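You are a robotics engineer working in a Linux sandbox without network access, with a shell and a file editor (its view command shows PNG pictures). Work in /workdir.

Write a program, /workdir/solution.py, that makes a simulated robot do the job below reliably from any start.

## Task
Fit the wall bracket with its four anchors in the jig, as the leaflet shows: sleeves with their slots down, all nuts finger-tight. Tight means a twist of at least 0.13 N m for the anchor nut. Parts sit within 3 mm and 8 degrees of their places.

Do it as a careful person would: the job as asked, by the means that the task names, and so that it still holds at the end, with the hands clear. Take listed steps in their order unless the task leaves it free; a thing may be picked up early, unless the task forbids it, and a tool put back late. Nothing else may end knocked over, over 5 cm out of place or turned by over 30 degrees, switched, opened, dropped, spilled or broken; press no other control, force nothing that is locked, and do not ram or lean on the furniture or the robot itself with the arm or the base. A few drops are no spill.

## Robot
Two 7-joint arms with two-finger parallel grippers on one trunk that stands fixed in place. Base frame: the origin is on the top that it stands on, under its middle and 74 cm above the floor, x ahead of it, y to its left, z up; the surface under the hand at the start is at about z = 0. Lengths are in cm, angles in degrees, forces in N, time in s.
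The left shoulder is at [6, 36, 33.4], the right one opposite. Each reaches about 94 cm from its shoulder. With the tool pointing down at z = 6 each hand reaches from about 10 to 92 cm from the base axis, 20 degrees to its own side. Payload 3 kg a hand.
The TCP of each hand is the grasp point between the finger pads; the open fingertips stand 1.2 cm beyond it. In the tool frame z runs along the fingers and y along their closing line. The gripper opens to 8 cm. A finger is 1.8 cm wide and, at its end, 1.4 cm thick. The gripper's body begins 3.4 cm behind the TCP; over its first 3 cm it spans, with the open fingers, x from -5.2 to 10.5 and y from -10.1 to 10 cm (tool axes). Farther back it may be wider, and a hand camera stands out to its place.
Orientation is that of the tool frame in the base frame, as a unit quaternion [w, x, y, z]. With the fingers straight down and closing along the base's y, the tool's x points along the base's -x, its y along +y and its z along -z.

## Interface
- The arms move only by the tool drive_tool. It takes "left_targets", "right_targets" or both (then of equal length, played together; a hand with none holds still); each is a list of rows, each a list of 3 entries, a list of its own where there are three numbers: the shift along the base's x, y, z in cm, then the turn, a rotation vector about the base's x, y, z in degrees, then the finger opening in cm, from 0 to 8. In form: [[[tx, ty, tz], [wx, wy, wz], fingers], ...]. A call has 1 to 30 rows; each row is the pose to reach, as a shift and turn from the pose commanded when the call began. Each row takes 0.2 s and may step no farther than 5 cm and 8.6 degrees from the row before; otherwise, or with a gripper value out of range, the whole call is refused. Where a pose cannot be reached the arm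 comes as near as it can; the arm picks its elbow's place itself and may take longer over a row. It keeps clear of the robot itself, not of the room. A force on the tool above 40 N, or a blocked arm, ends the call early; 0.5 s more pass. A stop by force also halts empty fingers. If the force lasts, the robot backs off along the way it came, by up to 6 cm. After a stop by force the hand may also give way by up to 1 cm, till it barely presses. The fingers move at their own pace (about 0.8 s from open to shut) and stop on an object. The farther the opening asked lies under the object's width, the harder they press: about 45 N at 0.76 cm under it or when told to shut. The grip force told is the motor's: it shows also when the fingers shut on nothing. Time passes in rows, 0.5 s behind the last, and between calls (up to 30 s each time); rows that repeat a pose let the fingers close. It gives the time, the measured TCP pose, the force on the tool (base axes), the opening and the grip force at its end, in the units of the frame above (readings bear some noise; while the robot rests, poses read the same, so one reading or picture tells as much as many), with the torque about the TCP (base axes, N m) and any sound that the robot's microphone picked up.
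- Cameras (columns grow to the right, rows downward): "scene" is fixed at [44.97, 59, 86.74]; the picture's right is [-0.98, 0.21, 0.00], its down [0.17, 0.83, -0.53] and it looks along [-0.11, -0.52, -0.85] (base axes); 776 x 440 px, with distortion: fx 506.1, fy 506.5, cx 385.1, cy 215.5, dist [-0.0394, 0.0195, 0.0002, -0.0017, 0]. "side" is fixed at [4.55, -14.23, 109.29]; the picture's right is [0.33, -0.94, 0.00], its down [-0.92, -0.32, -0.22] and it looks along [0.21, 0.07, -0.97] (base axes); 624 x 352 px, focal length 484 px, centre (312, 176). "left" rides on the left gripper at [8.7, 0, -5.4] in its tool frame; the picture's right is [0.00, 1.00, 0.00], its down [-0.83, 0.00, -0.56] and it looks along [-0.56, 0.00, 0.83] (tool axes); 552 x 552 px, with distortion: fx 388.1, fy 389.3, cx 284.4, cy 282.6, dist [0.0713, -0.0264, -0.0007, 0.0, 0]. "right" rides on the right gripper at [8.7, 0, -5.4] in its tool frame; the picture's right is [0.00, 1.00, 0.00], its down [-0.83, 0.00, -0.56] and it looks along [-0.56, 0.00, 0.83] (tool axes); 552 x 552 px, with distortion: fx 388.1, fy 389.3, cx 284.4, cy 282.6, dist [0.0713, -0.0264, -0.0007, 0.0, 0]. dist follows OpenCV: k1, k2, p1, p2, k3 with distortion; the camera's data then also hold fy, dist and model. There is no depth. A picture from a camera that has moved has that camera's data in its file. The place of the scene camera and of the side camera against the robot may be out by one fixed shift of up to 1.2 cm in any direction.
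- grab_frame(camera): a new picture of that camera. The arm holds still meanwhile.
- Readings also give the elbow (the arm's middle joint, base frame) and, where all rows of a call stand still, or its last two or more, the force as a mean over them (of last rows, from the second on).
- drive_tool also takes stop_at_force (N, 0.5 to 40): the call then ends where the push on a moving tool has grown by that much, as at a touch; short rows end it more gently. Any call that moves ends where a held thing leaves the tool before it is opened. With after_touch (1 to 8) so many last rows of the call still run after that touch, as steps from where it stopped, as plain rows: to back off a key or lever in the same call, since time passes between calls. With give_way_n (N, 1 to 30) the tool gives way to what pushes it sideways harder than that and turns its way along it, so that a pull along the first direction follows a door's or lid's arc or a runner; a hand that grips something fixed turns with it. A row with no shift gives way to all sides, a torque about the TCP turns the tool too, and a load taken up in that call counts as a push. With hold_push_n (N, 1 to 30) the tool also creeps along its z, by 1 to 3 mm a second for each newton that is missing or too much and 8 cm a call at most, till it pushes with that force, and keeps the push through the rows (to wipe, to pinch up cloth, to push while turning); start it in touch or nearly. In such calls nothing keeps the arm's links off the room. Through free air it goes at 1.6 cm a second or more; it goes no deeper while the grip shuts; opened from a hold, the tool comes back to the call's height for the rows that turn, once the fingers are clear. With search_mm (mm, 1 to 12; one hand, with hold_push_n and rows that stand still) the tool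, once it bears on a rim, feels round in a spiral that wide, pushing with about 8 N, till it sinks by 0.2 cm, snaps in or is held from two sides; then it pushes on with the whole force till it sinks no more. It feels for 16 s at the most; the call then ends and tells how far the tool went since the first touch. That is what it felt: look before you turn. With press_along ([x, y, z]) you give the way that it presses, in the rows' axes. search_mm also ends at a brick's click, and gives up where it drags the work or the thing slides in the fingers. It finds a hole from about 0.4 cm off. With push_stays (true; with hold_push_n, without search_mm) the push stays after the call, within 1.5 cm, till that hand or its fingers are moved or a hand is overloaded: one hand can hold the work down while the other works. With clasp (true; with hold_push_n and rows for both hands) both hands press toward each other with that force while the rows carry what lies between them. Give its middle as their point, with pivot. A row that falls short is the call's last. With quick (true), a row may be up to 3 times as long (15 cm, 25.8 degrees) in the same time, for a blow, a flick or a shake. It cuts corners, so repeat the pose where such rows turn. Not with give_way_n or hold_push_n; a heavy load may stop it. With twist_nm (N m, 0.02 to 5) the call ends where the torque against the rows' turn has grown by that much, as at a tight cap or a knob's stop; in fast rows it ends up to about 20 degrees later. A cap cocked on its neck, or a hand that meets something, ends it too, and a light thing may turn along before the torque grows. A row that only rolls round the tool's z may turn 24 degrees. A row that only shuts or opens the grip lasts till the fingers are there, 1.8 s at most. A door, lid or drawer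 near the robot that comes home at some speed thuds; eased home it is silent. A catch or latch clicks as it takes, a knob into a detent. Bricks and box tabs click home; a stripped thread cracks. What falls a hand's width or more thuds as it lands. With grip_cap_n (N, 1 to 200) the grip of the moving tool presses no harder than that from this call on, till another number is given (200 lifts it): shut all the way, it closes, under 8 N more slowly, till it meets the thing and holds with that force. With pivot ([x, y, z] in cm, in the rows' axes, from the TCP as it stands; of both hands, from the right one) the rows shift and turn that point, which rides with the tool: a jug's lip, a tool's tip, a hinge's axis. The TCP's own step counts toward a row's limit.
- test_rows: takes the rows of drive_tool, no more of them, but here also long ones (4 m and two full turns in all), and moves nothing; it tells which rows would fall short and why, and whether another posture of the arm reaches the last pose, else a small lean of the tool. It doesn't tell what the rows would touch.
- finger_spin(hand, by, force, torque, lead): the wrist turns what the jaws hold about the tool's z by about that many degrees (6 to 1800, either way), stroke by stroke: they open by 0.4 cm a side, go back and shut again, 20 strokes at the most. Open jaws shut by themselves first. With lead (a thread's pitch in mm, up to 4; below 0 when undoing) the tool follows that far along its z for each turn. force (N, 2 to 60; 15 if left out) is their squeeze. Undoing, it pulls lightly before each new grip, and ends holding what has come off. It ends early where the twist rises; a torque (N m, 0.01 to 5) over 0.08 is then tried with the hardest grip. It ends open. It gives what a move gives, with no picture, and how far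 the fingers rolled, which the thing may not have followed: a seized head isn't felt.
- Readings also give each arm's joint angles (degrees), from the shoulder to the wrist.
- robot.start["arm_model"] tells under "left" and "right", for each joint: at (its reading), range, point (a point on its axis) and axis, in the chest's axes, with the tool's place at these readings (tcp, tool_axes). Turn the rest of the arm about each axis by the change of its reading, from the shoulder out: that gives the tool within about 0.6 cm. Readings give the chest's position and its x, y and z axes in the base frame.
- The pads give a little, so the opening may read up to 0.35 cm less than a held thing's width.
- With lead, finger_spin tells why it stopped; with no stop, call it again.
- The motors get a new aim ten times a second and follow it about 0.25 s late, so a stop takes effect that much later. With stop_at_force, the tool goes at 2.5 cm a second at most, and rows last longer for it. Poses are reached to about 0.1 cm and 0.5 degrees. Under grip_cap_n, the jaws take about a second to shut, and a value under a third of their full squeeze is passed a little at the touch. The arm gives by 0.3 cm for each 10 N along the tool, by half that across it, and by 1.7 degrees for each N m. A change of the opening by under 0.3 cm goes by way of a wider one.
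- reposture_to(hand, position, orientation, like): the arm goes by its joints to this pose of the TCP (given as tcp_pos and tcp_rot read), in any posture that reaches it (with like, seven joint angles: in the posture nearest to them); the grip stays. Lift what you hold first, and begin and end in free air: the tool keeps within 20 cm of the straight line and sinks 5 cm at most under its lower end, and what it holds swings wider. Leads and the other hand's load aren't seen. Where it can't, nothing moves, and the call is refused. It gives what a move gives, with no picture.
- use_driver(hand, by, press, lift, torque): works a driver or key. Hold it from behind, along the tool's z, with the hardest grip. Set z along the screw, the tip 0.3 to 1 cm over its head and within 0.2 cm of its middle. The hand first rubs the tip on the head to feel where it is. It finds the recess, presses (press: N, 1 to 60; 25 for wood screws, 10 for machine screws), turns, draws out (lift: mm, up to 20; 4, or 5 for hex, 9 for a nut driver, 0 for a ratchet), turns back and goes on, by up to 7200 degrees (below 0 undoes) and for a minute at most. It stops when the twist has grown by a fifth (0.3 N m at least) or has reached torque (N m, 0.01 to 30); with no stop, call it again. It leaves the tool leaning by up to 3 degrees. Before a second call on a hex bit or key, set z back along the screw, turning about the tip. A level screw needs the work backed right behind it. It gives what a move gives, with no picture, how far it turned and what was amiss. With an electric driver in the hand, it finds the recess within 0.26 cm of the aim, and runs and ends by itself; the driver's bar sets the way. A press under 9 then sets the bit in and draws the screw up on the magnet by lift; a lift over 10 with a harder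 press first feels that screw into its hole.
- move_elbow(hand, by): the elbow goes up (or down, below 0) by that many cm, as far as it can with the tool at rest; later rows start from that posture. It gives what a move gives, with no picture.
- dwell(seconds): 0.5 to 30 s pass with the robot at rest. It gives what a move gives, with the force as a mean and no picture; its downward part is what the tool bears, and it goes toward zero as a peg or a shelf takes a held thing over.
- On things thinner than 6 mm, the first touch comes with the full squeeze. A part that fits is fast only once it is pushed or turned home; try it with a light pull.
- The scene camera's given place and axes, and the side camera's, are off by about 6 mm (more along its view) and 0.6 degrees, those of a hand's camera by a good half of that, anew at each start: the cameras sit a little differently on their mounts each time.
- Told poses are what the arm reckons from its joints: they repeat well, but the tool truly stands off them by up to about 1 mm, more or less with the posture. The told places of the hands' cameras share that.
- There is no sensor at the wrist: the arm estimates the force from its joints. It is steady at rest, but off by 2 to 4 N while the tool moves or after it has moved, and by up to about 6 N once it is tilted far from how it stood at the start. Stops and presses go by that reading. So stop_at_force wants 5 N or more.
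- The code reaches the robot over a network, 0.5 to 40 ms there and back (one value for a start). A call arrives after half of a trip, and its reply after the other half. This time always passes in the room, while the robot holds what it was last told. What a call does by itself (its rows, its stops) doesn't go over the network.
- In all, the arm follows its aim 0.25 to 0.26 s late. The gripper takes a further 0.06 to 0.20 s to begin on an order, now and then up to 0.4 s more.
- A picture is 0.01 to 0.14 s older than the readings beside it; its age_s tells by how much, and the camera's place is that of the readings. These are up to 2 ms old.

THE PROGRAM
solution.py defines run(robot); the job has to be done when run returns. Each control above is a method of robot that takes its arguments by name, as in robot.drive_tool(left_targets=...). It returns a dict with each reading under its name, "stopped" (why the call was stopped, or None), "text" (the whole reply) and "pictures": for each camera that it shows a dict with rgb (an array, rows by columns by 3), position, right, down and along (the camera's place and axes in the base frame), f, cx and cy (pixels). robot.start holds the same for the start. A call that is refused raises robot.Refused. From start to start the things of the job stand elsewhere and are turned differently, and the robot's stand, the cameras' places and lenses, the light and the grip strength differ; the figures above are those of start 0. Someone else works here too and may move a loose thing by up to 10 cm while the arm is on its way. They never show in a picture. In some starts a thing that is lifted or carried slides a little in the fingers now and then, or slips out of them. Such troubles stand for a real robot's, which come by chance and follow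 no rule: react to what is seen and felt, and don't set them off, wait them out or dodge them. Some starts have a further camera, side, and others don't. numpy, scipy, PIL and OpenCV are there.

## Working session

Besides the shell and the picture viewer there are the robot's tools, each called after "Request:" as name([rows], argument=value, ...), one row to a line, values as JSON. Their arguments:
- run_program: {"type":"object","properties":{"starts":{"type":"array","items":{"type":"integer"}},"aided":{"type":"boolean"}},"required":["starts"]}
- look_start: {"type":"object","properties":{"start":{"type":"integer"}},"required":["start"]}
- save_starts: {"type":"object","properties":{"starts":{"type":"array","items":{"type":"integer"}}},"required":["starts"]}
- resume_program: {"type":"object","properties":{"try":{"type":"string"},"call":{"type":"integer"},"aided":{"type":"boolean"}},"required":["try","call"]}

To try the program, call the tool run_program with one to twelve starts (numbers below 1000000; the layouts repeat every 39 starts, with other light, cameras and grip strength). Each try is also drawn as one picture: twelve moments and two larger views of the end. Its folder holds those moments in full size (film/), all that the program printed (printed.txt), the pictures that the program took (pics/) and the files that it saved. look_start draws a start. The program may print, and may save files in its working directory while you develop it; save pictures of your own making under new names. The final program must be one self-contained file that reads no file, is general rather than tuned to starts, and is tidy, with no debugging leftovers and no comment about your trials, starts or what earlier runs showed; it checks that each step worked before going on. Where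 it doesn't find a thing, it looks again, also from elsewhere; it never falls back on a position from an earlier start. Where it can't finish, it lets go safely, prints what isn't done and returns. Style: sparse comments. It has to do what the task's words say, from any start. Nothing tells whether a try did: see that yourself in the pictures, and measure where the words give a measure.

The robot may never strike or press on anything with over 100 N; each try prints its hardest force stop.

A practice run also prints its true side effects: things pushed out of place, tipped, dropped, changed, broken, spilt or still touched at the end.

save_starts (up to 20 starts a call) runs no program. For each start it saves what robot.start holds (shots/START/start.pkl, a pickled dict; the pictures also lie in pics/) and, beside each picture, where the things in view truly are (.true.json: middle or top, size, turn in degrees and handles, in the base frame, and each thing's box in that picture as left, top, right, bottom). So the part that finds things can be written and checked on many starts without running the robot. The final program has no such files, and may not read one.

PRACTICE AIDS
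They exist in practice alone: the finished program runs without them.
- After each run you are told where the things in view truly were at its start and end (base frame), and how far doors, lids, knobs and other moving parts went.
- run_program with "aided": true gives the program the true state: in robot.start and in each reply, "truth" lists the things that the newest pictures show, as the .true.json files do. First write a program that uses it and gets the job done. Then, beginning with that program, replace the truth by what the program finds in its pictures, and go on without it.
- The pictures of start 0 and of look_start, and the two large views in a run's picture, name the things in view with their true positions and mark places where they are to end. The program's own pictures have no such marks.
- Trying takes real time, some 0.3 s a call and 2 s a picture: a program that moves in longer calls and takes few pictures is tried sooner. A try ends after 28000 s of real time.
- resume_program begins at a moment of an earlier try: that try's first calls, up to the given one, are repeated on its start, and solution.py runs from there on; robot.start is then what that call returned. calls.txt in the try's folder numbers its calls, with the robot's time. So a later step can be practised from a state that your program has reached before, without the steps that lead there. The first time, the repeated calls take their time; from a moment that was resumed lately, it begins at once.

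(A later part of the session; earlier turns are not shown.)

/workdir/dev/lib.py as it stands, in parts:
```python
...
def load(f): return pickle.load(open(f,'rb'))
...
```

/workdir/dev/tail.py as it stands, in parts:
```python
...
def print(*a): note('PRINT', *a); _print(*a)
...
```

```bash
cd /workdir/runs/012_start195; grep -n -B7 -A3 "slipped" log.txt | cut -c1-330
```

```text
265-    TRUTH sleeve [47.5, 2.9, 3.0] y60 t0
266-  call right grab_frame None [47.4   2.99  8.4 ] 2.92 [-0.3, -1.5, 1.0] [ 49.4  26.7  -5.9 122.9   5.7  30.7  15.5] #179 247s 
267-  seen <sleeve [47.36  2.97  3.07] y-0 t0 s0.72> [-0.03 -0.    0.03]
268-  call right drive_tool 253.8 [47.4   2.94  7.12] 2.92 [0.1, -0.8, 0.3] [ 49.5  28.3  -5.9 122.5   5.4  29.7  15.3] #180 248s 
269-  call right drive_tool 256.0 [47.34  2.99  5.31] 2.92 [-0.8, -0.7, 0.8] [ 48.9  30.7  -5.1 122.3   6.3  27.2  15.1] #181 249s 
270-  call right drive_tool 257.1 [47.33  2.99  5.3 ] 1.58 [-0.5, -0.9, 0.2] [ 49.2  30.6  -5.4 122.6   6.   26.6  15.5] #182 250s 
271-  call right drive_tool 259.1 [47.33  2.92 18.15] 0.0 [-1.0, -0.2, 0.7] [ 50.   14.9  -6.8 123.3   2.5  41.5  17.9] #183 251s ['stopped in row 7 (right hand): the held thing left the tool; the commanded pose is now the measured one']
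272:PRINT Trying again: a sleeve slipped out of the fingers
273-  call right drive_tool 260.3 [47.33  2.91 18.15] 2.59 [-0.9, -0.1, 0.6] [ 50.   14.9  -6.8 123.3   2.5  41.5  17.9] #184 252s 
274-  call right drive_tool 261.2 [47.33  2.92 18.15] 2.59 [-1.0, -0.2, 0.6] [ 50.   14.9  -6.8 123.3   2.5  41.5  17.9] #185 253s 
275-  call right drive_tool 263.0 [34.98  1.97 21.  ] 2.59 [-1.4, -0.6, 1.1] [ 52.6   3.9   0.1 131.   -0.1  57.    0. ] #186 254s 
--
337-  call left grab_frame None [47.32 22.6   8.43] 2.95 [-0.9, 1.3, -0.2] [-17.1  13.8  31.2 148.9 -20.1  20.5  44.1] #227 308s 
338-  seen <sleeve [47.21 22.58  3.03] y-0 t0 s0.69> [-0.05  0.02  0.02]
339-  call left drive_tool 314.0 [47.12 22.57  7.13] 2.95 [-0.4, 1.0, 0.5] [-14.4  15.9  28.  148.5 -24.2  19.1  48. ] #228 308s 
340-  call left drive_tool 316.1 [47.25 22.6   5.27] 2.95 [-1.1, 0.3, 0.0] [-11.8  19.5  24.3 147.5 -28.   16.6  50.5] #229 309s 
341-  call left drive_tool 317.1 [47.25 22.6   5.28] 1.58 [-1.2, 0.1, 0.0] [-11.8  19.5  24.3 147.5 -28.   16.6  50.5] #230 310s 
342-  call left drive_tool 319.0 [47.17 22.49 18.08] 1.58 [-0.6, 0.9, -1.6] [-20.7  -5.7  39.5 149.4   6.6  35.2  25.5] #231 312s 
343-  call left drive_tool 323.5 [35.44  3.41 18.21] 0.0 [-1.7, 0.3, -0.5] [  4.5  -5.3  44.1 148.5   6.6  35.1 -63.5] #232 315s ['stopped in row 19 (left hand): the held thing left the tool; the commanded pose is now the measured one']
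344:PRINT Trying again: a sleeve slipped out of the fingers
345-  call left drive_tool 324.6 [35.44  3.41 18.2 ] 2.59 [-1.6, 0.4, -0.4] [  4.5  -5.2  44.1 148.5   6.6  35.1 -63.5] #233 316s 
346-  call left drive_tool 325.6 [35.44  3.41 18.2 ] 2.59 [-1.6, 0.4, -0.5] [  4.5  -5.3  44.1 148.5   6.6  35.1 -63.5] #234 317s 
347-  call left drive_tool 327.9 [34.74 -6.13 20.99] 2.59 [-1.1, 0.8, -1.0] [ 13.   12.3  43.8 124.1  -9.7  59.5   7.6] #235 318s 
```

```bash
cd /workdir/runs/012_start195; grep -v "^  call\|test every" log.txt | cut -c1-170 | sed -n '143,290p' | grep -v "  tip"
```

```text
    TRUTH sleeve [43.6, 9.0, 0.8] y-65 t90
  seen <sleeve [43.58  9.03  0.78] y25 t90 s0.47> [ 0.    0.01 -0.06]
    TRUTH sleeve [43.6, 9.0, 13.8] y-65 t90
  in fingers sleeve [ 0.17  0.02 -0.08 -0.   -0.02  0.  ] 0.76 grid [ 0.2  0.  -0.1  0.   0.   0. ]
set aside sleeve [47.9  27.77  1.28] pitch 0
cpu 1.6
CHECKPOINT 13 advance sleeve call 303 clock 423.1
pick left <sleeve [43.98 16.03  3.  ] y48 t0 s0.00> yaw -48 pitch 0 cost 0.16 [ 27.73  -5.17   0.   150.28   0.    34.9  -20.26]
    TRUTH sleeve [44.0, 16.1, 3.0] y124 t0
  seen <sleeve [43.99 16.13  3.01] y48 t0 s0.73> [0.02 0.1  0.01]
    TRUTH sleeve [44.0, 16.1, 3.0] y124 t0
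  seen <sleeve [43.99 16.15  2.99] y48 t0 s0.69> [ 0.01  0.12 -0.01]
    TRUTH bolt [35.2, 3.1, 5.9] y-150 t0 sleeve [35.1, 3.1, 16.0] y95 t0
  in fingers sleeve [ 0.1   0.05 -0.05  0.05 -0.53 -0.  ] 0.59 grid [0. 0. 0. 0. 0. 0.]
    TRUTH bolt [35.2, 3.1, 5.9] y-150 t0 sleeve [35.1, 3.0, 15.9] y56 t1
  in fingers sleeve [ 0.01  0.01 -0.01 -0.02 -0.08 -0.  ] 0.74 grid [0. 0. 0. 0. 0. 0.]
  lowered sleeve 0 short 6.53 off [-0.07 -0.07]
    TRUTH bolt [35.2, 3.1, 5.9] y-150 t0 sleeve [35.0, 3.0, 15.9] y56 t1
  in fingers sleeve [ 0.01  0.   -0.   -0.01  0.07 -0.  ] 0.74 grid [0. 0. 0. 0. 0. 0.]
    TRUTH bolt [35.2, 3.1, 5.9] y-150 t0 sleeve [35.2, 3.2, 15.9] y-4 t1
  in fingers sleeve [ 0.01 -0.   -0.    0.05  0.03 -0.  ] 0.77 grid [0. 0. 0. 0. 0. 0.]
  lowered sleeve 0 short 0.06 off [0.13 0.13]
CHECKPOINT 14 sleeve 0 call 332 clock 457.6
    TRUTH bolt [35.2, 3.2, 5.9] y-150 t0 sleeve [35.2, 3.2, 5.8] y-6 t0
  seated? sleeve 0 [-0.07  0.01  0.05] 0.53 0.4
cpu 1.1
CHECKPOINT 15 advance sleeve call 335 clock 459.9
pick left <sleeve [47.94 30.11  0.81] y90 t90 s0.76> yaw -270 pitch 42 cost 1.06 [ -3.53   5.    -4.04 145.83  56.91  52.89  37.26]
    TRUTH sleeve [47.7, 30.0, 0.8] y0 t90
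  seen <sleeve [47.95 29.96  0.85] y90 t90 s0.66> [ 0.01 -0.15  0.05]
    TRUTH sleeve [47.7, 30.0, 0.8] y0 t90
  seen <sleeve [47.66 29.91  0.89] y90 t91 s0.51> [-0.29 -0.19  0.09]
    TRUTH bolt [35.2, -7.2, 5.9] y-149 t0 sleeve [35.1, -7.2, 16.3] y103 t0
  in fingers sleeve [-0.02  0.    0.05  0.02  0.6   0.  ] 0.75 grid [0. 0. 0. 0. 0. 0.]
  lowered sleeve 1 short 0.01 off [0.02 0.03]
CHECKPOINT 16 sleeve 1 call 356 clock 500.2
    TRUTH bolt [35.2, -7.2, 5.9] y-149 t0 sleeve [35.3, -7.2, 5.8] y106 t0
  seated? sleeve 1 [0.12 0.02 0.11] 0.54 0.1
cpu 0.6
CHECKPOINT 17 advance sleeve call 359 clock 502.9
pick left <sleeve [32.   40.86  3.  ] y-0 t0 s0.66> yaw -168 pitch -20 cost 1.8 [ -10.36  -23.19   -0.51  165.05    0.26   58.13 -178.96]
    TRUTH sleeve [32.0, 40.9, 3.0] y-64 t0
  seen <sleeve [32.   40.89  3.01] y-0 t0 s0.80> [0.   0.03 0.01]
    TRUTH sleeve [32.0, 40.9, 3.0] y-64 t0
  seen <sleeve [31.99 40.87  2.93] y-0 t0 s0.75> [-0.01  0.01 -0.06]
    TRUTH sleeve [29.0, 3.0, 15.9] y-83 t0 bolt [28.8, 3.2, 5.9] y-151 t0
  in fingers sleeve [-0.05 -0.    0.01  0.16  1.78  0.  ] 0.75 grid [0. 0. 0. 0. 0. 0.]
  lowered sleeve 2 short -0.07 off [-0.13  0.02]
CHECKPOINT 18 sleeve 2 call 377 clock 529.1
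    TRUTH sleeve [28.8, 3.2, 5.8] y-81 t0 bolt [28.8, 3.2, 5.9] y-151 t0
  seated? sleeve 2 [-0.03  0.03  0.04] 0.6 0.7
cpu 0.6
CHECKPOINT 19 advance sleeve call 380 clock 531.6
pick right <sleeve [20.39 30.79  3.  ] y0 t0 s0.55> yaw -216 pitch -20 cost 1.89 [ 68.03  30.36   7.42 101.34  22.02  43.58 -85.19]
  REFUSED reposture_to it found no way there; nothing moved
PRINT Trying again: the arm could not take its posture
    TRUTH bolt [35.2, 3.2, 5.9] y-150 t0 sleeve [35.2, 3.2, 5.8] y-6 t0
    TRUTH sleeve [28.8, 3.2, 5.8] y-81 t0 bolt [28.8, 3.2, 5.9] y-151 t0
    TRUTH bolt [35.2, -7.2, 5.9] y-149 t0 sleeve [35.3, -7.2, 5.8] y106 t0
  seated? bolt 0 [-0.03  0.   -0.  ] 0.45 0.1
  seated? bolt 1 [-0.02  0.01 -0.04] 0.52 0.7
  seated? bolt 2 [-0.02 -0.04 -0.12] 0.62 0.2
  seated? bolt 3 [ 0.06  0.01 -0.03] 0.74 0.1
  seated? sleeve 0 [-0.01  0.01  0.06] 0.44 0.3
  seated? sleeve 1 [0.05 0.03 0.06] 0.47 0.1
  seated? sleeve 2 [0.03 0.03 0.01] 0.54 0.5
  seated? sleeve 3 [-0.19 -0.28 -0.05] 0.31 0.6
survey [61.5   2.02  0.    0.  ] {'washers': array([ 25.98, -25.08,  -0.17,   1.37]), 'pegs': array([35.49, 23.42, -0.09, -0.  ]), 'rack': array([ 17.74,  15.37,  -0.08, 
CHECKPOINT 20 advance sleeve call 423 clock 589.7
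pick right <sleeve [20.39 30.75  2.96] y-0 t0 s0.64> yaw -192 pitch -20 cost 1.9 [  70.43   33.96    3.64   93.16   21.63   56.52 -107.12]
  REFUSED reposture_to it found no way there; nothing moved
PRINT Trying again: the arm could not take its posture
    TRUTH bolt [35.2, 3.2, 5.9] y-150 t0 sleeve [35.2, 3.2, 5.8] y-6 t0
    TRUTH sleeve [28.8, 3.2, 5.8] y-81 t0 bolt [28.8, 3.2, 5.9] y-151 t0
    TRUTH bolt [35.2, -7.2, 5.9] y-149 t0 sleeve [35.3, -7.2, 5.8] y106 t0
  seated? bolt 0 [-0.06  0.02 -0.02] 0.45 0.3
  seated? bolt 1 [ 0.04  0.04 -0.06] 0.51 0.1
  seated? bolt 2 [-0.01 -0.08 -0.05] 0.59 0.1
  seated? bolt 3 [ 0.05  0.03 -0.04] 0.76 0.3
  seated? sleeve 0 [-0.01  0.01  0.04] 0.41 0.3
  seated? sleeve 1 [0.05 0.02 0.03] 0.46 0.1
  seated? sleeve 2 [0.02 0.04 0.03] 0.55 0.3
  seated? sleeve 3 [-0.15 -0.29 -0.03] 0.33 0.6
survey [61.5   2.02  0.    0.  ] {'washers': array([ 25.96, -25.08,  -0.14,   1.32]), 'pegs': array([35.47, 23.44, -0.1 , -0.03]), 'rack': array([ 17.73,  15.39,  -0.08, 
CHECKPOINT 21 advance sleeve call 464 clock 648.3
pick right <sleeve [20.37 30.8   2.97] y-0 t0 s0.64> yaw -48 pitch 30 cost 2.42 [ 61.72  28.78  14.26 107.5   35.35  33.23  93.31]
  test right hand would fall short: row 3 (row 3: the arm would meet the robot's body; short by 1.1 cm and 0.0 degrees; no clear posture reaches the last pose from here; 
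cpu 0.8
CHECKPOINT 22 advance sleeve call 467 clock 662.6
pick right <sleeve [20.37 30.8   2.97] y-0 t0 s0.64> yaw 12 pitch 20 cost 1.97 [72.22 38.56  1.58 83.84 17.8  68.41 53.37]
  travel fell short
  REFUSED reposture_to it found no way there; nothing moved
PRINT Trying again: the arm could not take its posture
    TRUTH bolt [35.2, 3.2, 5.9] y-150 t0 sleeve [35.2, 3.2, 5.8] y-6 t0
    TRUTH sleeve [28.8, 3.2, 5.8] y-81 t0 bolt [28.8, 3.2, 5.9] y-151 t0
    TRUTH bolt [35.2, -7.2, 5.9] y-149 t0 sleeve [35.3, -7.2, 5.8] y106 t0
  seated? bolt 0 [-0.05 -0.03  0.04] 0.45 0.1
  seated? bolt 1 [-0.04  0.   -0.03] 0.52 0.7
  seated? bolt 2 [-0.02 -0.06 -0.07] 0.6 0.2
  seated? bolt 3 [0.07 0.02 0.03] 0.73 0.2
  seated? sleeve 0 [-0.01 -0.01  0.12] 0.45 0.4
  seated? sleeve 1 [0.05 0.03 0.08] 0.47 0.1
  seated? sleeve 2 [0.04 0.02 0.08] 0.56 0.4
  seated? sleeve 3 [-0.03 -0.03  0.06] 0.3 0.3
survey [61.5   2.02  0.    0.  ] {'washers': array([ 25.96, -25.07,  -0.18,   1.33]), 'pegs': array([35.45, 23.44, -0.09, -0.01]), 'rack': array([ 17.74,  15.39,  -0.04, 
CHECKPOINT 23 advance sleeve call 508 clock 709.6
pick right <sleeve [20.4  30.76  3.  ] y-0 t0 s0.61> yaw -168 pitch -20 cost 2.59 [  72.2    38.52    1.57   83.9    17.8    68.39 -126.67]
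  REFUSED reposture_to it found no way there; nothing moved
PRINT Trying again: the arm could not take its posture
    TRUTH bolt [35.2, 3.2, 5.9] y-150 t0 sleeve [35.2, 3.2, 5.8] y-6 t0
    TRUTH sleeve [28.8, 3.2, 5.8] y-81 t0 bolt [28.8, 3.2, 5.9] y-151 t0
    TRUTH bolt [35.2, -7.2, 5.9] y-149 t0 sleeve [35.3, -7.2, 5.8] y106 t0
  seated? bolt 0 [-0.01 -0.02 -0.03] 0.45 0.4
  seated? bolt 1 [-0.01  0.01 -0.07] 0.51 0.4
  seated? bolt 2 [-0.04 -0.06 -0.12] 0.59 0.1
  seated? bolt 3 [ 0.05 -0.02 -0.06] 0.71 0.2
```

```bash
cd /workdir/runs/012_start195; grep -n -B4 "REFUSED" log.txt | cut -c1-300 | grep -v "^--" | awk 'NR<=10 || NR>20' | head -50; grep -v "^  call\|test every" log.txt | cut -c1-170 | sed -n '295,400p' | grep -v "  tip\|seated? bolt\|seated? sleeve\|TRUTH bolt" | head -60
```

```text
593-  call left drive_tool 536.6 [45.21 40.5  31.52] 2.38 [-0.8, 0.9, 0.0] [ 10.3 -22.8 -18.5 142.8  -0.1  65.5 -55. ] #381 549s 
594-  call left drive_tool 540.5 [28.5  62.74 41.99] 2.38 [-0.2, 0.6, -0.7] [-27.8 -40.5 -17.2 141.1 -11.3  78.2  11.2] #382 551s 
595-  call right drive_tool 545.3 [54.92 -3.75 31.16] 2.99 [0.7, -0.8, -1.2] [  3.3   6.6  28.  115.6  10.3  55.3 -51.9] #383 554s 
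596-  call right drive_tool 549.0 [20.47 30.7  18.09] 2.99 [0.3, -2.1, -0.9] [ 35.7  39.3  44.2 102.2 -10.6  41.3 -65. ] #384 556s 
597:  REFUSED reposture_to it found no way there; nothing moved
653-CHECKPOINT 20 advance sleeve call 423 clock 589.7
654-pick right <sleeve [20.39 30.75  2.96] y-0 t0 s0.64> yaw -192 pitch -20 cost 1.9 [  70.43   33.96    3.64   93.16   21.63   56.52 -107.12]
655-  call right drive_tool 601.5 [56.23 -8.19 32.8 ] 2.99 [0.1, -1.4, 0.0] [  1.3   6.3  25.1 112.   10.2  64.3 -63.2] #424 621s 
656-  call right drive_tool 605.8 [20.47 30.7  18.11] 2.99 [0.7, -0.1, -1.1] [ 32.3  47.3  51.5  93.5 -18.8  55.7 -83.7] #425 625s 
657:  REFUSED reposture_to it found no way there; nothing moved
990-cpu 0.6
991-CHECKPOINT 32 advance washer call 632 clock 901.6
992-pick left <washer [ 28.76 -32.53   2.09] y0 t0 s0.78> yaw -64 pitch 0 cost 0.99 [71.63 40.67 -0.01 82.9   0.   56.44  7.63]
993-  call left drive_tool 905.6 [ 28.76 -32.52  16.89] 3.85 [0.9, 1.5, -1.4] [ 33.   57.5  56.5  80.1 -48.8  68.5  30.6] #633 945s 
994:  REFUSED reposture_to it found no way there; nothing moved
1051-CHECKPOINT 33 advance washer call 676 clock 958.3
1052-pick left <washer [ 28.74 -32.54   2.08] y0 t0 s0.80> yaw -80 pitch 0 cost 1.57 [71.65 40.67 -0.01 82.9   0.   56.44 -8.35]
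1053-  call left drive_tool 968.3 [59.74  4.26 31.52] 3.85 [-1.5, 1.1, -1.2] [ -3.8  17.3  38.3 102.5 -12.4  64.4   2.8] #677 1004s 
1054-  call left drive_tool 972.6 [ 28.7  -32.57  16.89] 3.85 [0.2, 0.7, 0.3] [ 33.   57.6  56.8  80.  -49.3  68.6  14.9] #678 1007s 
1055:  REFUSED reposture_to it found no way there; nothing moved
1112-CHECKPOINT 34 advance washer call 721 clock 1025.1
1113-pick left <washer [ 28.75 -32.53   2.08] y0 t0 s0.70> yaw -96 pitch 0 cost 1.57 [ 71.63  40.66  -0.01  82.91   0.    56.43 -24.36]
1114-  call left drive_tool 1035.6 [60.12  5.85 31.85] 3.85 [0.4, 1.2, -0.9] [ -4.4  15.8  36.9 103.5 -10.9  64.2  -8.4] #722 1064s 
1115-  call left drive_tool 1040.2 [ 28.72 -32.6   16.98] 3.85 [0.8, 0.9, -1.0] [ 33.   57.7  56.9  79.9 -49.3  68.8  -0.8] #723 1066s 
1116:  REFUSED reposture_to it found no way there; nothing moved
survey [61.5   2.02  0.    0.  ] {'washers': array([ 25.95, -25.09,  -0.09,   1.35]), 'pegs': array([35.47, 23.48, -0.11, -0.06]), 'rack': array([ 17.73,  15.38,  -0.05, 
CHECKPOINT 24 advance sleeve call 550 clock 772.2
pick right <sleeve [20.37 30.78  2.98] y-0 t0 s0.58> yaw -36 pitch 40 cost 2.66 [ 55.3   31.74  18.24 103.78  44.81  42.96  73.12]
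    TRUTH sleeve [20.4, 30.8, 3.0] y-80 t0
  seen <sleeve [20.25 30.87  2.99] y-0 t0 s0.71> [-0.12  0.09  0.01]
    TRUTH sleeve [20.4, 30.8, 3.0] y-80 t0
  seen <sleeve [20.25 30.89  3.01] y-1 t0 s0.61> [-0.12  0.1   0.03]
    TRUTH sleeve [29.6, -10.1, 16.0] y-120 t0 bolt [28.8, -7.2, 5.9] y-90 t0
  in fingers sleeve [ 0.17 -0.01 -0.13 -0.06 -0.32 -0.  ] 0.44 grid [ -0.1   0.   -0.2   0.  -12.    0. ]
  lowered sleeve 3 short 0.0 off [-0.04  0.01]
CHECKPOINT 25 sleeve 3 call 568 clock 811.6
    TRUTH sleeve [28.8, -7.3, 5.8] y-121 t0 bolt [28.8, -7.2, 5.9] y-90 t0
cpu 1.3
CHECKPOINT 26 advance bracket call 571 clock 814.0
pick right <bracket [ 43.35 -35.63   2.22] y43 t0 s0.59> yaw 43 pitch 0 cost 0.22 [  0.56 -11.12   0.01 160.72   0.    30.4  -42.73]
    TRUTH bracket [43.4, -35.7, 2.3] y-47 t0
  seen <bracket [ 43.39 -35.61   2.23] y43 t0 s0.62> [0.04 0.02 0.01]
    TRUTH bracket [43.4, -35.7, 2.3] y-47 t0
  seen <bracket [ 43.41 -35.58   2.22] y43 t0 s0.59> [ 0.06  0.05 -0.  ]
    TRUTH bracket [31.9, -2.0, 15.3] y-89 t0
  in fingers bracket [-0.    0.   -0.03  0.02 -0.07  0.05] 0.74 grid [0. 0. 0. 0. 0. 0.]
  lowered bracket 0 short -0.09 off [0.02 0.04]
CHECKPOINT 27 bracket 0 call 585 clock 836.0
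    TRUTH bracket [31.9, -2.0, 11.1] y-90 t0
  seated? bracket 0 [ 0.19  0.01 -0.09] 0.39 0.1
cpu 0.5
CHECKPOINT 28 advance washer call 588 clock 838.8
pick left <washer [ 28.52 -22.51   2.11] y0 t0 s0.74> yaw -72 pitch 0 cost 1.49 [ 68.95  24.73  -0.   109.75   0.    45.53  -3.05]
    TRUTH washer [28.6, -22.6, 2.1] y-89 t0
  seen <washer [ 28.54 -22.59   2.11] y0 t0 s0.67> [ 0.02 -0.08 -0.  ]
    TRUTH washer [28.6, -22.6, 2.1] y-89 t0
  seen <washer [ 28.54 -22.59   2.07] y1 t0 s0.70> [ 0.02 -0.08 -0.04]
  in fingers washer [-0.02  0.02 -0.    0.12  0.92  0.  ] 0.66 grid [0. 0. 0. 0. 2. 0.]
  lowered washer 0 short -0.0 off [0.02 0.06]
CHECKPOINT 29 washer 0 call 610 clock 876.5
  seated? washer 0 [ 0.02 -0.07 -0.05] 0.63 0.0
cpu 1.1
CHECKPOINT 30 advance washer call 613 clock 879.0
pick left <washer [ 28.64 -27.52   2.11] y0 t0 s0.76> yaw -64 pitch 0 cost 0.94 [70.38 32.12 -0.01 97.51  0.   50.37  6.38]
    TRUTH washer [28.7, -27.6, 2.1] y-89 t0
  seen <washer [ 28.6  -27.57   2.1 ] y0 t0 s0.70> [-0.04 -0.06 -0.  ]
    TRUTH washer [28.7, -27.6, 2.1] y-89 t0
  seen <washer [ 28.64 -27.55   2.09] y1 t0 s0.71> [ 0.01 -0.04 -0.02]
  in fingers washer [-0.04  0.03 -0.03  0.03  1.19 -0.  ] 0.67 grid [-0.1  0.   0.   0.   0.   0. ]
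  lowered washer 1 short 0.02 off [-0.03  0.03]
CHECKPOINT 31 washer 1 call 629 clock 898.9
  seated? washer 1 [ 0.07 -0.08 -0.04] 0.62 0.0
cpu 0.6
CHECKPOINT 32 advance washer call 632 clock 901.6
pick left <washer [ 28.76 -32.53   2.09] y0 t0 s0.78> yaw -64 pitch 0 cost 0.99 [71.63 40.67 -0.01 82.9   0.   56.44  7.63]
  REFUSED reposture_to it found no way there; nothing moved
PRINT Trying again: the arm could not take its posture
    TRUTH sleeve [28.8, -7.3, 5.8] y-121 t0 bolt [28.8, -7.2, 5.9] y-90 t0
  seated? bracket 0 [-0.04  0.   -0.13] 0.46 0.0
  seated? washer 0 [ 0.18  0.14 -0.2 ] 0.66 0.1
  seated? washer 1 [ 0.11 -0.17 -0.23] 0.61 0.1
  seated? washer 2 [-0.03  0.16 -0.03] 0.32 0.0
  seated? washer 3 [-0.06 -0.22  0.05] 0.28 0.0
survey [61.5   2.02  0.    0.  ] {'washers': array([ 25.97, -25.09,  -0.16,   1.37]), 'pegs': array([35.47, 23.44, -0.07, -0.01]), 'rack': array([ 17.73,  15.36,  -0.05, 
CHECKPOINT 33 advance washer call 676 clock 958.3
```

```bash
cd /workdir/runs/012_start195; grep "^  call" log.txt | grep -v grab_frame | sed 's/  call //; s/\[-\?[0-9.]*, -\?[0-9.]*, -\?[0-9.]*\]//; s/ [0-9]*s .*$//; s/drive_tool/d/; s/reposture_to/R/' | sed -n '38,100p' | awk '{k=$0; sub(/ #.*/,"",k); print}' | cut -c1-120; python3 - <<E
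import pickle
s=pickle.load(open('/workdir/shots/39/start.pkl','rb'))
print(s['arm_model']['left']['range'], s['arm_model']['right']['range'])
E
```

```text
left d 111.1 [47.67  1.46 24.82] 3.24  [ -4.8   6.6  45.  125.8  -6.2  49.8  26. ] #68
left d 113.9 [ 21.28 -20.36  14.29] 3.24  [ 29.2  30.8  47.1 118.6 -33.1  44.   51.8] #69
left R 116.1 [ 21.36 -20.43  14.32] 3.24  [ 73.1  21.4   1.7 119.9  -1.   38.7  30.5] #70
left d 118.3 [ 21.26 -20.61   5.72] 3.24  [ 72.9  32.1   1.9 118.5  -2.   29.4  31.3] #73
left d 120.2 [ 21.28 -20.57   3.14] 3.24  [ 73.   35.5   1.8 117.6  -2.3  26.9  31.5] #75
left d 121.8 [ 21.24 -20.44   2.58] 3.24  [ 73.   36.1   1.8 117.7  -2.3  26.3  31.5] #76
left d 122.7 [ 21.24 -20.44   2.58] 1.87  [ 73.   36.1   1.8 117.7  -2.3  26.2  31.5] #77
left d 124.7 [ 21.33 -20.55  14.3 ] 1.87  [ 71.7  21.6   3.1 119.6  -1.8  38.8  31.1] #78
left d 127.3 [ 45.8  -11.99  14.35] 1.87  [ 60.1  27.1 -10.2 111.    6.6  42.2  46.2] #80
left d 128.4 [ 45.82 -12.07   3.26] 1.87  [ 59.   40.2  -8.6 108.7  10.4  31.8  43.8] #81
left d 131.0 [ 45.81 -11.98   1.39] 1.87  [ 58.5  42.6  -8.  107.8  10.6  30.4  43.5] #82
left d 132.0 [ 45.81 -11.97   1.38] 2.66  [ 58.5  42.6  -8.  107.8  10.6  30.4  43.5] #83
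left d 133.9 [ 45.84 -11.95  14.12] 2.66  [ 60.2  27.5 -10.4 110.8   7.   42.4  45.9] #84
left d 139.0 [46.71 52.7  37.97] 2.66  [ 19.7 -26.7 -38.  132.9 -14.3  69.   26.1] #85
left d 140.9 [28.49 62.79 42.03] 2.66  [ -1.4 -49.5 -35.6 139.7 -26.3  84.4  26.1] #86
left R 143.0 [28.5  62.76 42.02] 2.66  [-48.7 -38.4  -1.  141.4  -0.6  76.9   0.6] #87
right R 148.2 [20.46 22.39 21.58] 7.99  [ 72.6  16.8   3.6 114.3  -1.2  49.  -42.9] #88
right d 150.1 [20.43 22.43 21.47] 2.56  [ 72.6  16.9   3.7 114.3  -1.2  48.9 -42.8] #90
right d 151.5 [20.34 22.42 12.97] 2.56  [ 74.   25.2   2.2 116.1  -1.2  38.8 -43.3] #92
right d 152.6 [20.34 22.48 12.41] 2.56  [ 74.4  25.9   1.9 116.   -1.9  38.1 -42.6] #94
right d 155.0 [20.37 22.45  9.74] 2.56  [ 73.9  29.    2.3 115.8  -1.7  35.3 -42.5] #95
right d 156.1 [20.37 22.45  9.74] 1.12  [ 73.9  28.9   2.3 115.9  -1.7  35.3 -42.5] #96
right d 158.1 [20.3  22.39 21.5 ] 1.12  [ 72.3  16.8   4.1 114.4  -1.4  48.9 -42.6] #97
right d 160.2 [35.15  3.38 21.53] 1.12  [ 58.8  -0.1  -5.3 137.6  -0.2  42.4 -36.5] #98
right d 162.1 [35.07  3.27 21.41] 1.12  [ 58.6  -0.1  -5.  137.8  -0.4  42.5 -24.1] #100
right d 163.5 [35.1   3.28 21.44] 1.12  [ 58.5   0.1  -5.  137.3   0.   43.3 -22.7] #102
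right d 164.8 [35.1   3.24 11.27] 1.12  [ 61.9  13.2  -7.9 139.6   3.1  27.6 -25.3] #103
right d 165.8 [35.09  3.36 11.25] 1.12  [ 61.9  13.3  -7.9 139.4   3.2  27.7 -25.2] #104
right d 166.7 [35.02  3.33 11.32] 1.12  [ 62.   13.2  -7.9 139.5   3.1  27.7 -25.1] #105
right d 167.7 [35.1   3.26 11.27] 1.12  [ 61.8  13.2  -7.9 139.6   3.1  27.7 -25.3] #106
right d 170.8 [35.09  3.28  9.75] 1.12  [ 61.4  15.5  -7.3 139.4   3.7  25.6 -25.7] #107
right d 171.9 [35.1   3.18  9.76] 1.94  [ 61.4  15.4  -7.3 139.5   3.7  25.5 -25.7] #108
right d 173.3 [35.06  3.22 14.13] 1.94  [ 61.5   9.   -7.8 139.7   1.6  31.6 -24.2] #109
right d 175.6 [18.63 17.76 21.56] 2.52  [ 71.    9.4   5.9 125.   -1.4  45.8 -30. ] #111
right d 177.1 [18.57 17.8  12.98] 2.52  [ 73.4  18.7   3.3 126.9  -1.9  34.4 -30.1] #114
right d 178.2 [18.53 17.75 12.3 ] 2.52  [ 73.5  19.5   3.3 127.   -2.   33.6 -29.5] #116
right d 180.5 [18.57 17.83  9.76] 2.52  [ 73.3  22.8   3.4 126.7  -2.6  30.5 -29.6] #117
right d 181.4 [18.56 17.83  9.76] 1.12  [ 73.4  22.8   3.4 126.7  -2.6  30.5 -29.6] #118
right d 183.4 [18.52 17.8  21.54] 1.12  [ 71.6   9.3   5.4 125.2  -1.3  45.5 -30.5] #119
right d 186.0 [35.09 -7.16 21.52] 1.12  [ 56.  -13.4 -11.6 152.8  -4.4  40.  -30.2] #120
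right d 188.3 [35.19 -7.09 21.6 ] 1.12  [ 51.8 -12.9  -7.3 152.1  -2.7  40.9  -1.6] #122
right d 189.5 [35.08 -7.09 21.59] 1.12  [ 51.9 -13.   -7.3 152.2  -2.7  40.9  -2.1] #124
right d 190.9 [35.17 -7.1  11.27] 1.12  [ 51.7   3.5  -6.7 154.4  -0.2  22.2  -4.2] #125
right d 191.8 [35.17 -7.1  11.28] 1.12  [ 51.7   3.5  -6.7 154.3  -0.1  22.2  -4.2] #126
right d 192.8 [35.07 -7.1  11.34] 1.12  [ 51.7   3.3  -6.7 154.5  -0.2  22.3  -4.1] #127
right d 193.7 [35.07 -7.01 11.2 ] 1.12  [ 51.8   3.6  -6.6 154.3  -0.1  22.1  -4. ] #128
right d 196.8 [35.12 -6.98  9.76] 1.12  [ 51.5   6.4  -6.2 154.1   0.8  19.7  -4.7] #129
right d 197.9 [35.11 -7.02  9.76] 1.94  [ 51.5   6.4  -6.2 154.1   0.7  19.6  -4.7] #130
right d 199.3 [35.08 -7.07 14.13] 1.94  [ 51.2  -1.7  -6.4 154.4  -1.4  27.3  -3.2] #131
right d 201.8 [16.77 13.15 21.58] 2.52  [ 65.8   1.9  11.9 135.2  -0.6  42.9 -18.2] #133
right d 203.3 [16.79 13.11 12.93] 2.52  [ 65.6  12.8  11.6 136.7  -5.1  31.3 -14.5] #136
right d 204.3 [16.81 13.16 12.37] 2.52  [ 65.5  13.5  11.6 137.   -5.4  29.8 -14.8] #138
right d 206.7 [16.7  13.09  9.73] 2.52  [ 68.6  17.1   8.4 136.9  -5.6  26.1 -14.6] #139
right d 207.6 [16.7  13.09  9.73] 1.12  [ 68.6  17.1   8.4 136.9  -5.6  26.1 -14.6] #140
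right d 209.6 [16.69 13.16 21.55] 1.12  [ 66.4   1.9  11.3 135.2  -0.5  42.8 -18.1] #141
right d 211.4 [28.71  3.27 21.52] 1.12  [ 56.4  -5.6   3.6 144.3   0.3  41.6  -6.3] #142
right d 212.7 [28.71  3.19 21.58] 1.12  [ 56.4  -5.9   3.5 144.6   0.6  41.3  -8. ] #144
right d 214.1 [28.7   3.18 11.22] 1.12  [ 55.6   8.8   4.1 146.4  -1.3  25.1  -7.1] #145
right d 215.0 [28.69  3.28 11.32] 1.12  [ 55.6   8.8   4.1 146.2  -1.4  25.3  -7. ] #146
right d 216.0 [28.69  3.16 11.32] 1.12  [ 55.6   8.6   4.1 146.4  -1.3  25.3  -7.1] #147
right d 216.9 [28.6   3.17 11.3 ] 1.12  [ 55.7   8.6   4.1 146.5  -1.3  25.2  -7. ] #148
right d 220.1 [28.65  3.23  9.72] 1.12  [ 58.5  11.3   1.4 146.2  -0.6  22.9  -7.6] #149
right d 221.6 [28.65  3.23  9.72] 1.91  [ 58.5  11.3   1.4 146.2  -0.6  22.9  -7.6] #150
[[-164.0, 164.0], [-99.0, 99.0], [-164.0, 164.0], [6.0, 174.0], [-164.0, 164.0], [-33.0, 179.0], [-209.0, 119.0]] [[-164.0, 164.0], [-99.0, 99.0], [-164.0, 164.0], [6.0, 174.0], [-164.0, 164.0], [-33.0, 179.0], [-209.0, 119.0]]
```

```bash
cd /workdir/dev; cat e8.py; ls ../runs; grep -h "spin" ../runs/00[5-8]*/printed.txt | cut -c1-420 | head -20
```

```text
J = np.array([32.0, -2.0]); S = [J + [a * 3.2, b * 5.2] for a, b in ((-1, -1), (1, -1), (-1, 1), (1, 1))]
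def tr(b, name, near=J, r=9):
    T = [t for t in b.last.get('truth', []) if any(n in t['name'] for n in name.split()) and np.hypot(*(np.array(t['centre'][:2]) - near[:2])) < r]
    for t in T: print('   TRUTH', t['name'], t['centre'], t['yaw'], t['tilt'], t['foot_top_z'])
    return T
def pick(b, h, p, yaw, pitch=0, g=4, up=20, shut=0, **kw):
    R = ori(yaw, pitch); p = np.array(p, float)
    b.go(h, [p[0], p[1], up], R, g, quiet=True)
    b.go(h, p + [0, 0, 3.5], hold=1, quiet=True)
    b.go(h, p, stop_at_force=10)
    b.go(h, g=shut, **kw)
    b.go(h, [p[0], p[1], up], hold=1)
def put(b, h, xy, z0, z1, yaw, pitch=0, g=3.2, up=20):
    R = ori(yaw, pitch)
    b.go(h, [*xy, up], R, quiet=True)
    b.go(h, [*xy, z0 + 0.5], hold=2)
    b.go(h, [*xy, z1], step=0.3, stop_at_force=7)
    b.go(h, g=g); b.go(h, [*xy, up], quiet=True)
def run(robot):
    b = Bot(robot); h = 'right'
    S0 = pickle.load(open('/workdir/shots/39/start.pkl', 'rb')) if 'arm_model' not in robot.start else robot.start
    K = Kinematics(S0['arm_model'][h], np.array(S0['chest position']), np.array(S0['chest axes']))
    def repo(p, R, j7):
        az = heading(np.array(p) - K.base)
        q, ok = K.solve(np.array([p], float), R[None], [az, 0, 0, 130, 0, 55, j7], 30)
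        x, y, z, w = Rotation.from_matrix(R).as_quat()
        r = b.call('reposture_to', hand=h, position=list(map(float, p)), orientation=[w, x, y, z], like=list(q[0]))
        b.cmd[h][:2] = np.array(p, float), R; print('repo', np.round(q[0]), r[h + '_joint angles'])
    def roll(angle, dz, g, step=24, **kw):
        n = int(np.ceil(abs(angle) / step))
        rows = [[[0, 0, dz * k / n], [0, 0, angle * k / n], g] for k in range(1, n + 1)]
        y0 = heading(b.pose(h)[1] @ -EX); t0 = b.last['clock']
        r = b.call('drive_tool', **{h + '_targets': rows}, **kw)
        p, R = b.pose(h); did = angle + wrap(heading(R @ -EX) - y0 - angle) if not r['stopped'] else -((y0 - heading(R @ -EX) + 20) % 360 - 20)
        print('roll %.0f did %.0f' % (angle, did), p, 'tilt', np.round(R[:2, 2] * 57.3, 1), 'F', r[h + '_ft_force'], 'T', r[h + '_wrist_torque'], 'gap', r[h + '_finger_gap'], r[h + '_joint angles'], 'dt %.1f' % (r['clock'] - t0))
        b.cmd[h] = [p, R, g] if r['stopped'] else [b.cmd[h][0] + [0, 0, dz], rz(angle) @ b.cmd[h][1], g]
        return r, did
    def overview():
        b.go(h, at_height(b.pose(h)[0], 24), quiet=True); repo(np.r_[J, 22] - 6 * EX, ori(0, 20), 0); b.snap(h, '_all'); return tr(b, 'nut washer bracket bolt', J, 30)
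    b.go(h, at_height(b.pose(h)[0], 22)); repo([30, -15, 22], ori(90), -45)
    for k, p in ((2, (28.7, -27.6)), (3, (28.8, -32.5))):
        pick(b, h, [*p, 2.55], 90, g=4, up=17); put(b, h, S[k], 11.2, 10.6, 90, up=17, g=3.2)
    T = overview()
    repo([20, -5, 30], ori(0, 34), 0); b.snap(h); T = tr(b, 'nut', J, 30)
    nuts = [((21.3, -20.5, 1.7), 46), ((19.9, -6.8, .5), 48), ((36.7, -18.2, .5), -33)] + [(t['centre'], t['yaw']) for t in T if t['centre'][1] > -4][:1]
    top = {}
    for k, (p, yw) in enumerate(nuts):
        print('== nut', k)
        yaw = (yw + 90) % 60; repo([p[0], p[1], 22], ori(yaw), -45)
        pick(b, h, [p[0], p[1], p[2] + .75], yaw, g=4, up=19)
        xy = S[k]; y0 = heading(np.r_[xy, 0] - K.base) + 140
        repo([*xy, 19], ori(y0), -140); b.go(h, [*xy, 12.4], hold=2); b.go(h, [*xy, 12.1], hold=2)
        b.go(h, [*xy, 11.4], step=.12, stop_at_force=5); b.go(h, b.cmd[h][0] - [0, 0, .1], hold=1)
        span = [240, 240, 240, 180][k]; done = 0
        for i in range(14):
            r, did = roll(-span, -span / 360 * .175, 0, quick=True, twist_nm=[.1, .07, .05, .07][k]); done -= did
            if i in (0, 4) or r['stopped']: b.snap(h, '_spun'); tr(b, 'nut bracket', xy, 7)
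            b.go(h, g=2.6, quiet=True)
            if r['stopped'] and done > 1500: break
            roll(round(-did / 60) * 60, 0, 2.6); b.go(h, g=0, quiet=True)
        top[k] = b.pose(h); print('turned', done)
        overview()
    for k in (0, 3, 1, 2):
        print('== tighten', k)
        p, R = top[k]; R = rz(120) @ R; repo(at_height(p, 18), R, -45); b.go(h, g=2.8, quiet=True); b.go(h, at_height(S[k], p[2]), hold=1); b.go(h, g=0)
        roll(-90, 0, 0, 3, twist_nm=.22); r = b.call('dwell', seconds=.6); print(r[h + '_wrist_torque']); b.snap(h, '_tight'); tr(b, 'nut bracket', S[k], 7)
        b.go(h, g=2.6); overview()
003_start0
004_start15
004_start17
004_start3
005_start0
006_start117
006_start39
006_start78
007_start39
008_start42
008_start43
008_start49
008_start53
008_start58
008_start59
008_start63
008_start68
008_start69
008_start71
008_start75
008_start80
009_start110
009_start111
009_start114
009_start115
009_start81
009_start82
009_start88
009_start92
009_start97
009_start98
010_start39
011_start195
011_start196
011_start197
011_start200
011_start201
011_start202
011_start203
011_start204
011_start206
011_start207
011_start208
011_start210
012_start195
```

```bash
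cd /workdir/runs; grep -i -h -A2 "finger_spin\|rolled" 00[5-7]*/printed.txt 010*/printed.txt | cut -c1-400 | head -40; tail -30 010_start39/printed.txt | cut -c1-220
```

```text
Traceback (most recent call last):
  File "solution.py", line 199, in run
    yaw = (yw + 90) % 60; repo([p[0], p[1], 22], ori(yaw), -45)
                          ~~~~^^^^^^^^^^^^^^^^^^^^^^^^^^^^^^^^^
  File "solution.py", line 177, in repo
    r = b.call('reposture_to', hand=h, position=list(map(float, p)), orientation=[w, x, y, z], like=list(q[0]))
  File "solution.py", line 20, in call
    t = time.time(); r = getattr(s.r, name)(**kw); s.dt = time.time() - t
                         ~~~~~~~~~~~~~~~~~~^^^^^^
Refused: it found no way there; nothing moved
```

```bash
cd /workdir/runs; for r in 005_start0 006_start39 007_start39 010_start39; do echo $r; grep -c . $r/printed.txt; grep -i "spin" $r/calls.txt | head -5 | cut -c1-200; done; grep -i "twist\|stroke\|turned" 00[5-7]*/printed.txt | cut -c1-420 | head -20
```

```text
005_start0
0
006_start39
0
231 289.8 s finger_spin
233 291.9 s finger_spin
235 294.0 s finger_spin
237 296.1 s finger_spin
254 330.6 s finger_spin
007_start39
0
194 267.3 s finger_spin
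196 317.6 s finger_spin
198 383.2 s finger_spin
200 428.9 s finger_spin
217 463.9 s finger_spin
010_start39
19
```

```bash
cd /workdir/runs; ls 007_start39 006_start39 | head -30; grep -i "spin" 007_start39/log.txt 006_start39/log.txt 2>/dev/null| cut -c1-520 | head -16
```

```text
006_start39:
calls.txt
film
film.png
log.txt
pics
printed.txt
snap_001_right_held.pkl
snap_002_right_over.pkl
snap_003_right_in.pkl
snap_004_right_out.pkl
snap_005_right_held.pkl
snap_006_right_over.pkl
snap_007_right_in.pkl
snap_008_right_out.pkl
snap_009_right_held.pkl
snap_010_right_over.pkl
snap_011_right_in.pkl
snap_012_right_out.pkl
snap_013_right_held.pkl
snap_014_right_over.pkl
snap_015_right_in.pkl
snap_016_right_out.pkl
snap_017_left_held.pkl
snap_018_left_over.pkl
snap_019_left_in.pkl
snap_020_left_out.pkl
snap_021_left_held.pkl
snap_022_left_over.pkl
snap_023_left_in.pkl
007_start39/log.txt:   >> finger_spin ['fingers rolled: 360.0', 'strokes: 4']
007_start39/log.txt:spin 267.3 [28.78 -7.2  11.58] 2.96 [0.7, -0.5, -0.5] [0.09, -0.11, 0.02] [-19.2, -8.3, 75.9, 161.2, 21.8, 22.7, -4.2] 28.065213441848755
007_start39/log.txt:   >> finger_spin ['fingers rolled: 720.0', 'strokes: 6']
007_start39/log.txt:spin 317.6 [28.77 -7.21 11.18] 2.96 [0.5, -0.2, -0.6] [-0.09, -0.19, 0.15] [-4.9, -3.3, 58.5, 161.8, 7.8, 20.5, 6.3] 68.0674409866333
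007_start39/log.txt:   >> finger_spin ['fingers rolled: 1030.0', 'strokes: 7']
007_start39/log.txt:spin 383.2 [28.68 -7.2  10.99] 2.96 [-0.2, -0.7, -1.3] [-0.02, -0.23, 0.02] [-29.7, -12.6, 89.0, 160.3, 33.5, 24.0, 118.1] 93.27650904655457
007_start39/log.txt:   >> finger_spin ['fingers rolled: 42.0', 'strokes: 4', 'stopped: it turns too hard, or the strokes slip, at about 0.38 N m']
007_start39/log.txt:spin 428.9 [28.62 -7.23 10.86] 5.0 [0.5, -0.8, -2.8] [0.07, -0.07, 0.02] [0.1, -2.1, 52.9, 162.1, 4.1, 19.6, -59.4] 44.330662965774536
007_start39/log.txt:   >> finger_spin ['fingers rolled: 90.0', 'strokes: 2', 'stopped: the grip shut on nothing']
007_start39/log.txt:spin 463.9 [35.26 -7.24 11.54] 0.0 [0.6, -0.7, -0.5] [0.01, -0.12, 0.08] [-31.9, 11.4, 71.4, 153.5, -25.6, 24.9, -67.6] 18.194299697875977
007_start39/log.txt:   >> finger_spin ['fingers rolled: 0.0', 'strokes: 0', 'stopped: the jaws are shut, and hold nothing']
007_start39/log.txt:spin 466.0 [35.26 -7.24 11.54] 0.0 [0.9, -0.5, -0.7] [-0.01, -0.09, 0.1] [-31.9, 11.4, 71.4, 153.5, -25.6, 24.9, -67.6] 1.1202714443206787
007_start39/log.txt:   >> finger_spin ['fingers rolled: 0.0', 'strokes: 0', 'stopped: the jaws are shut, and hold nothing']
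007_start39/log.txt:spin 468.1 [35.26 -7.24 11.54] 0.0 [0.5, -0.7, -0.6] [0.0, -0.09, 0.09] [-31.9, 11.4, 71.4, 153.5, -25.6, 24.9, -67.6] 0.9837839603424072
007_start39/log.txt:   >> finger_spin ['fingers rolled: 0.0', 'strokes: 0', 'stopped: the jaws are shut, and hold nothing']
007_start39/log.txt:spin 470.2 [35.26 -7.24 11.54] 0.0 [0.4, -0.9, -0.5] [0.0, -0.11, 0.08] [-31.9, 11.4, 71.4, 153.5, -25.6, 24.9, -67.6] 0.9692564010620117
```

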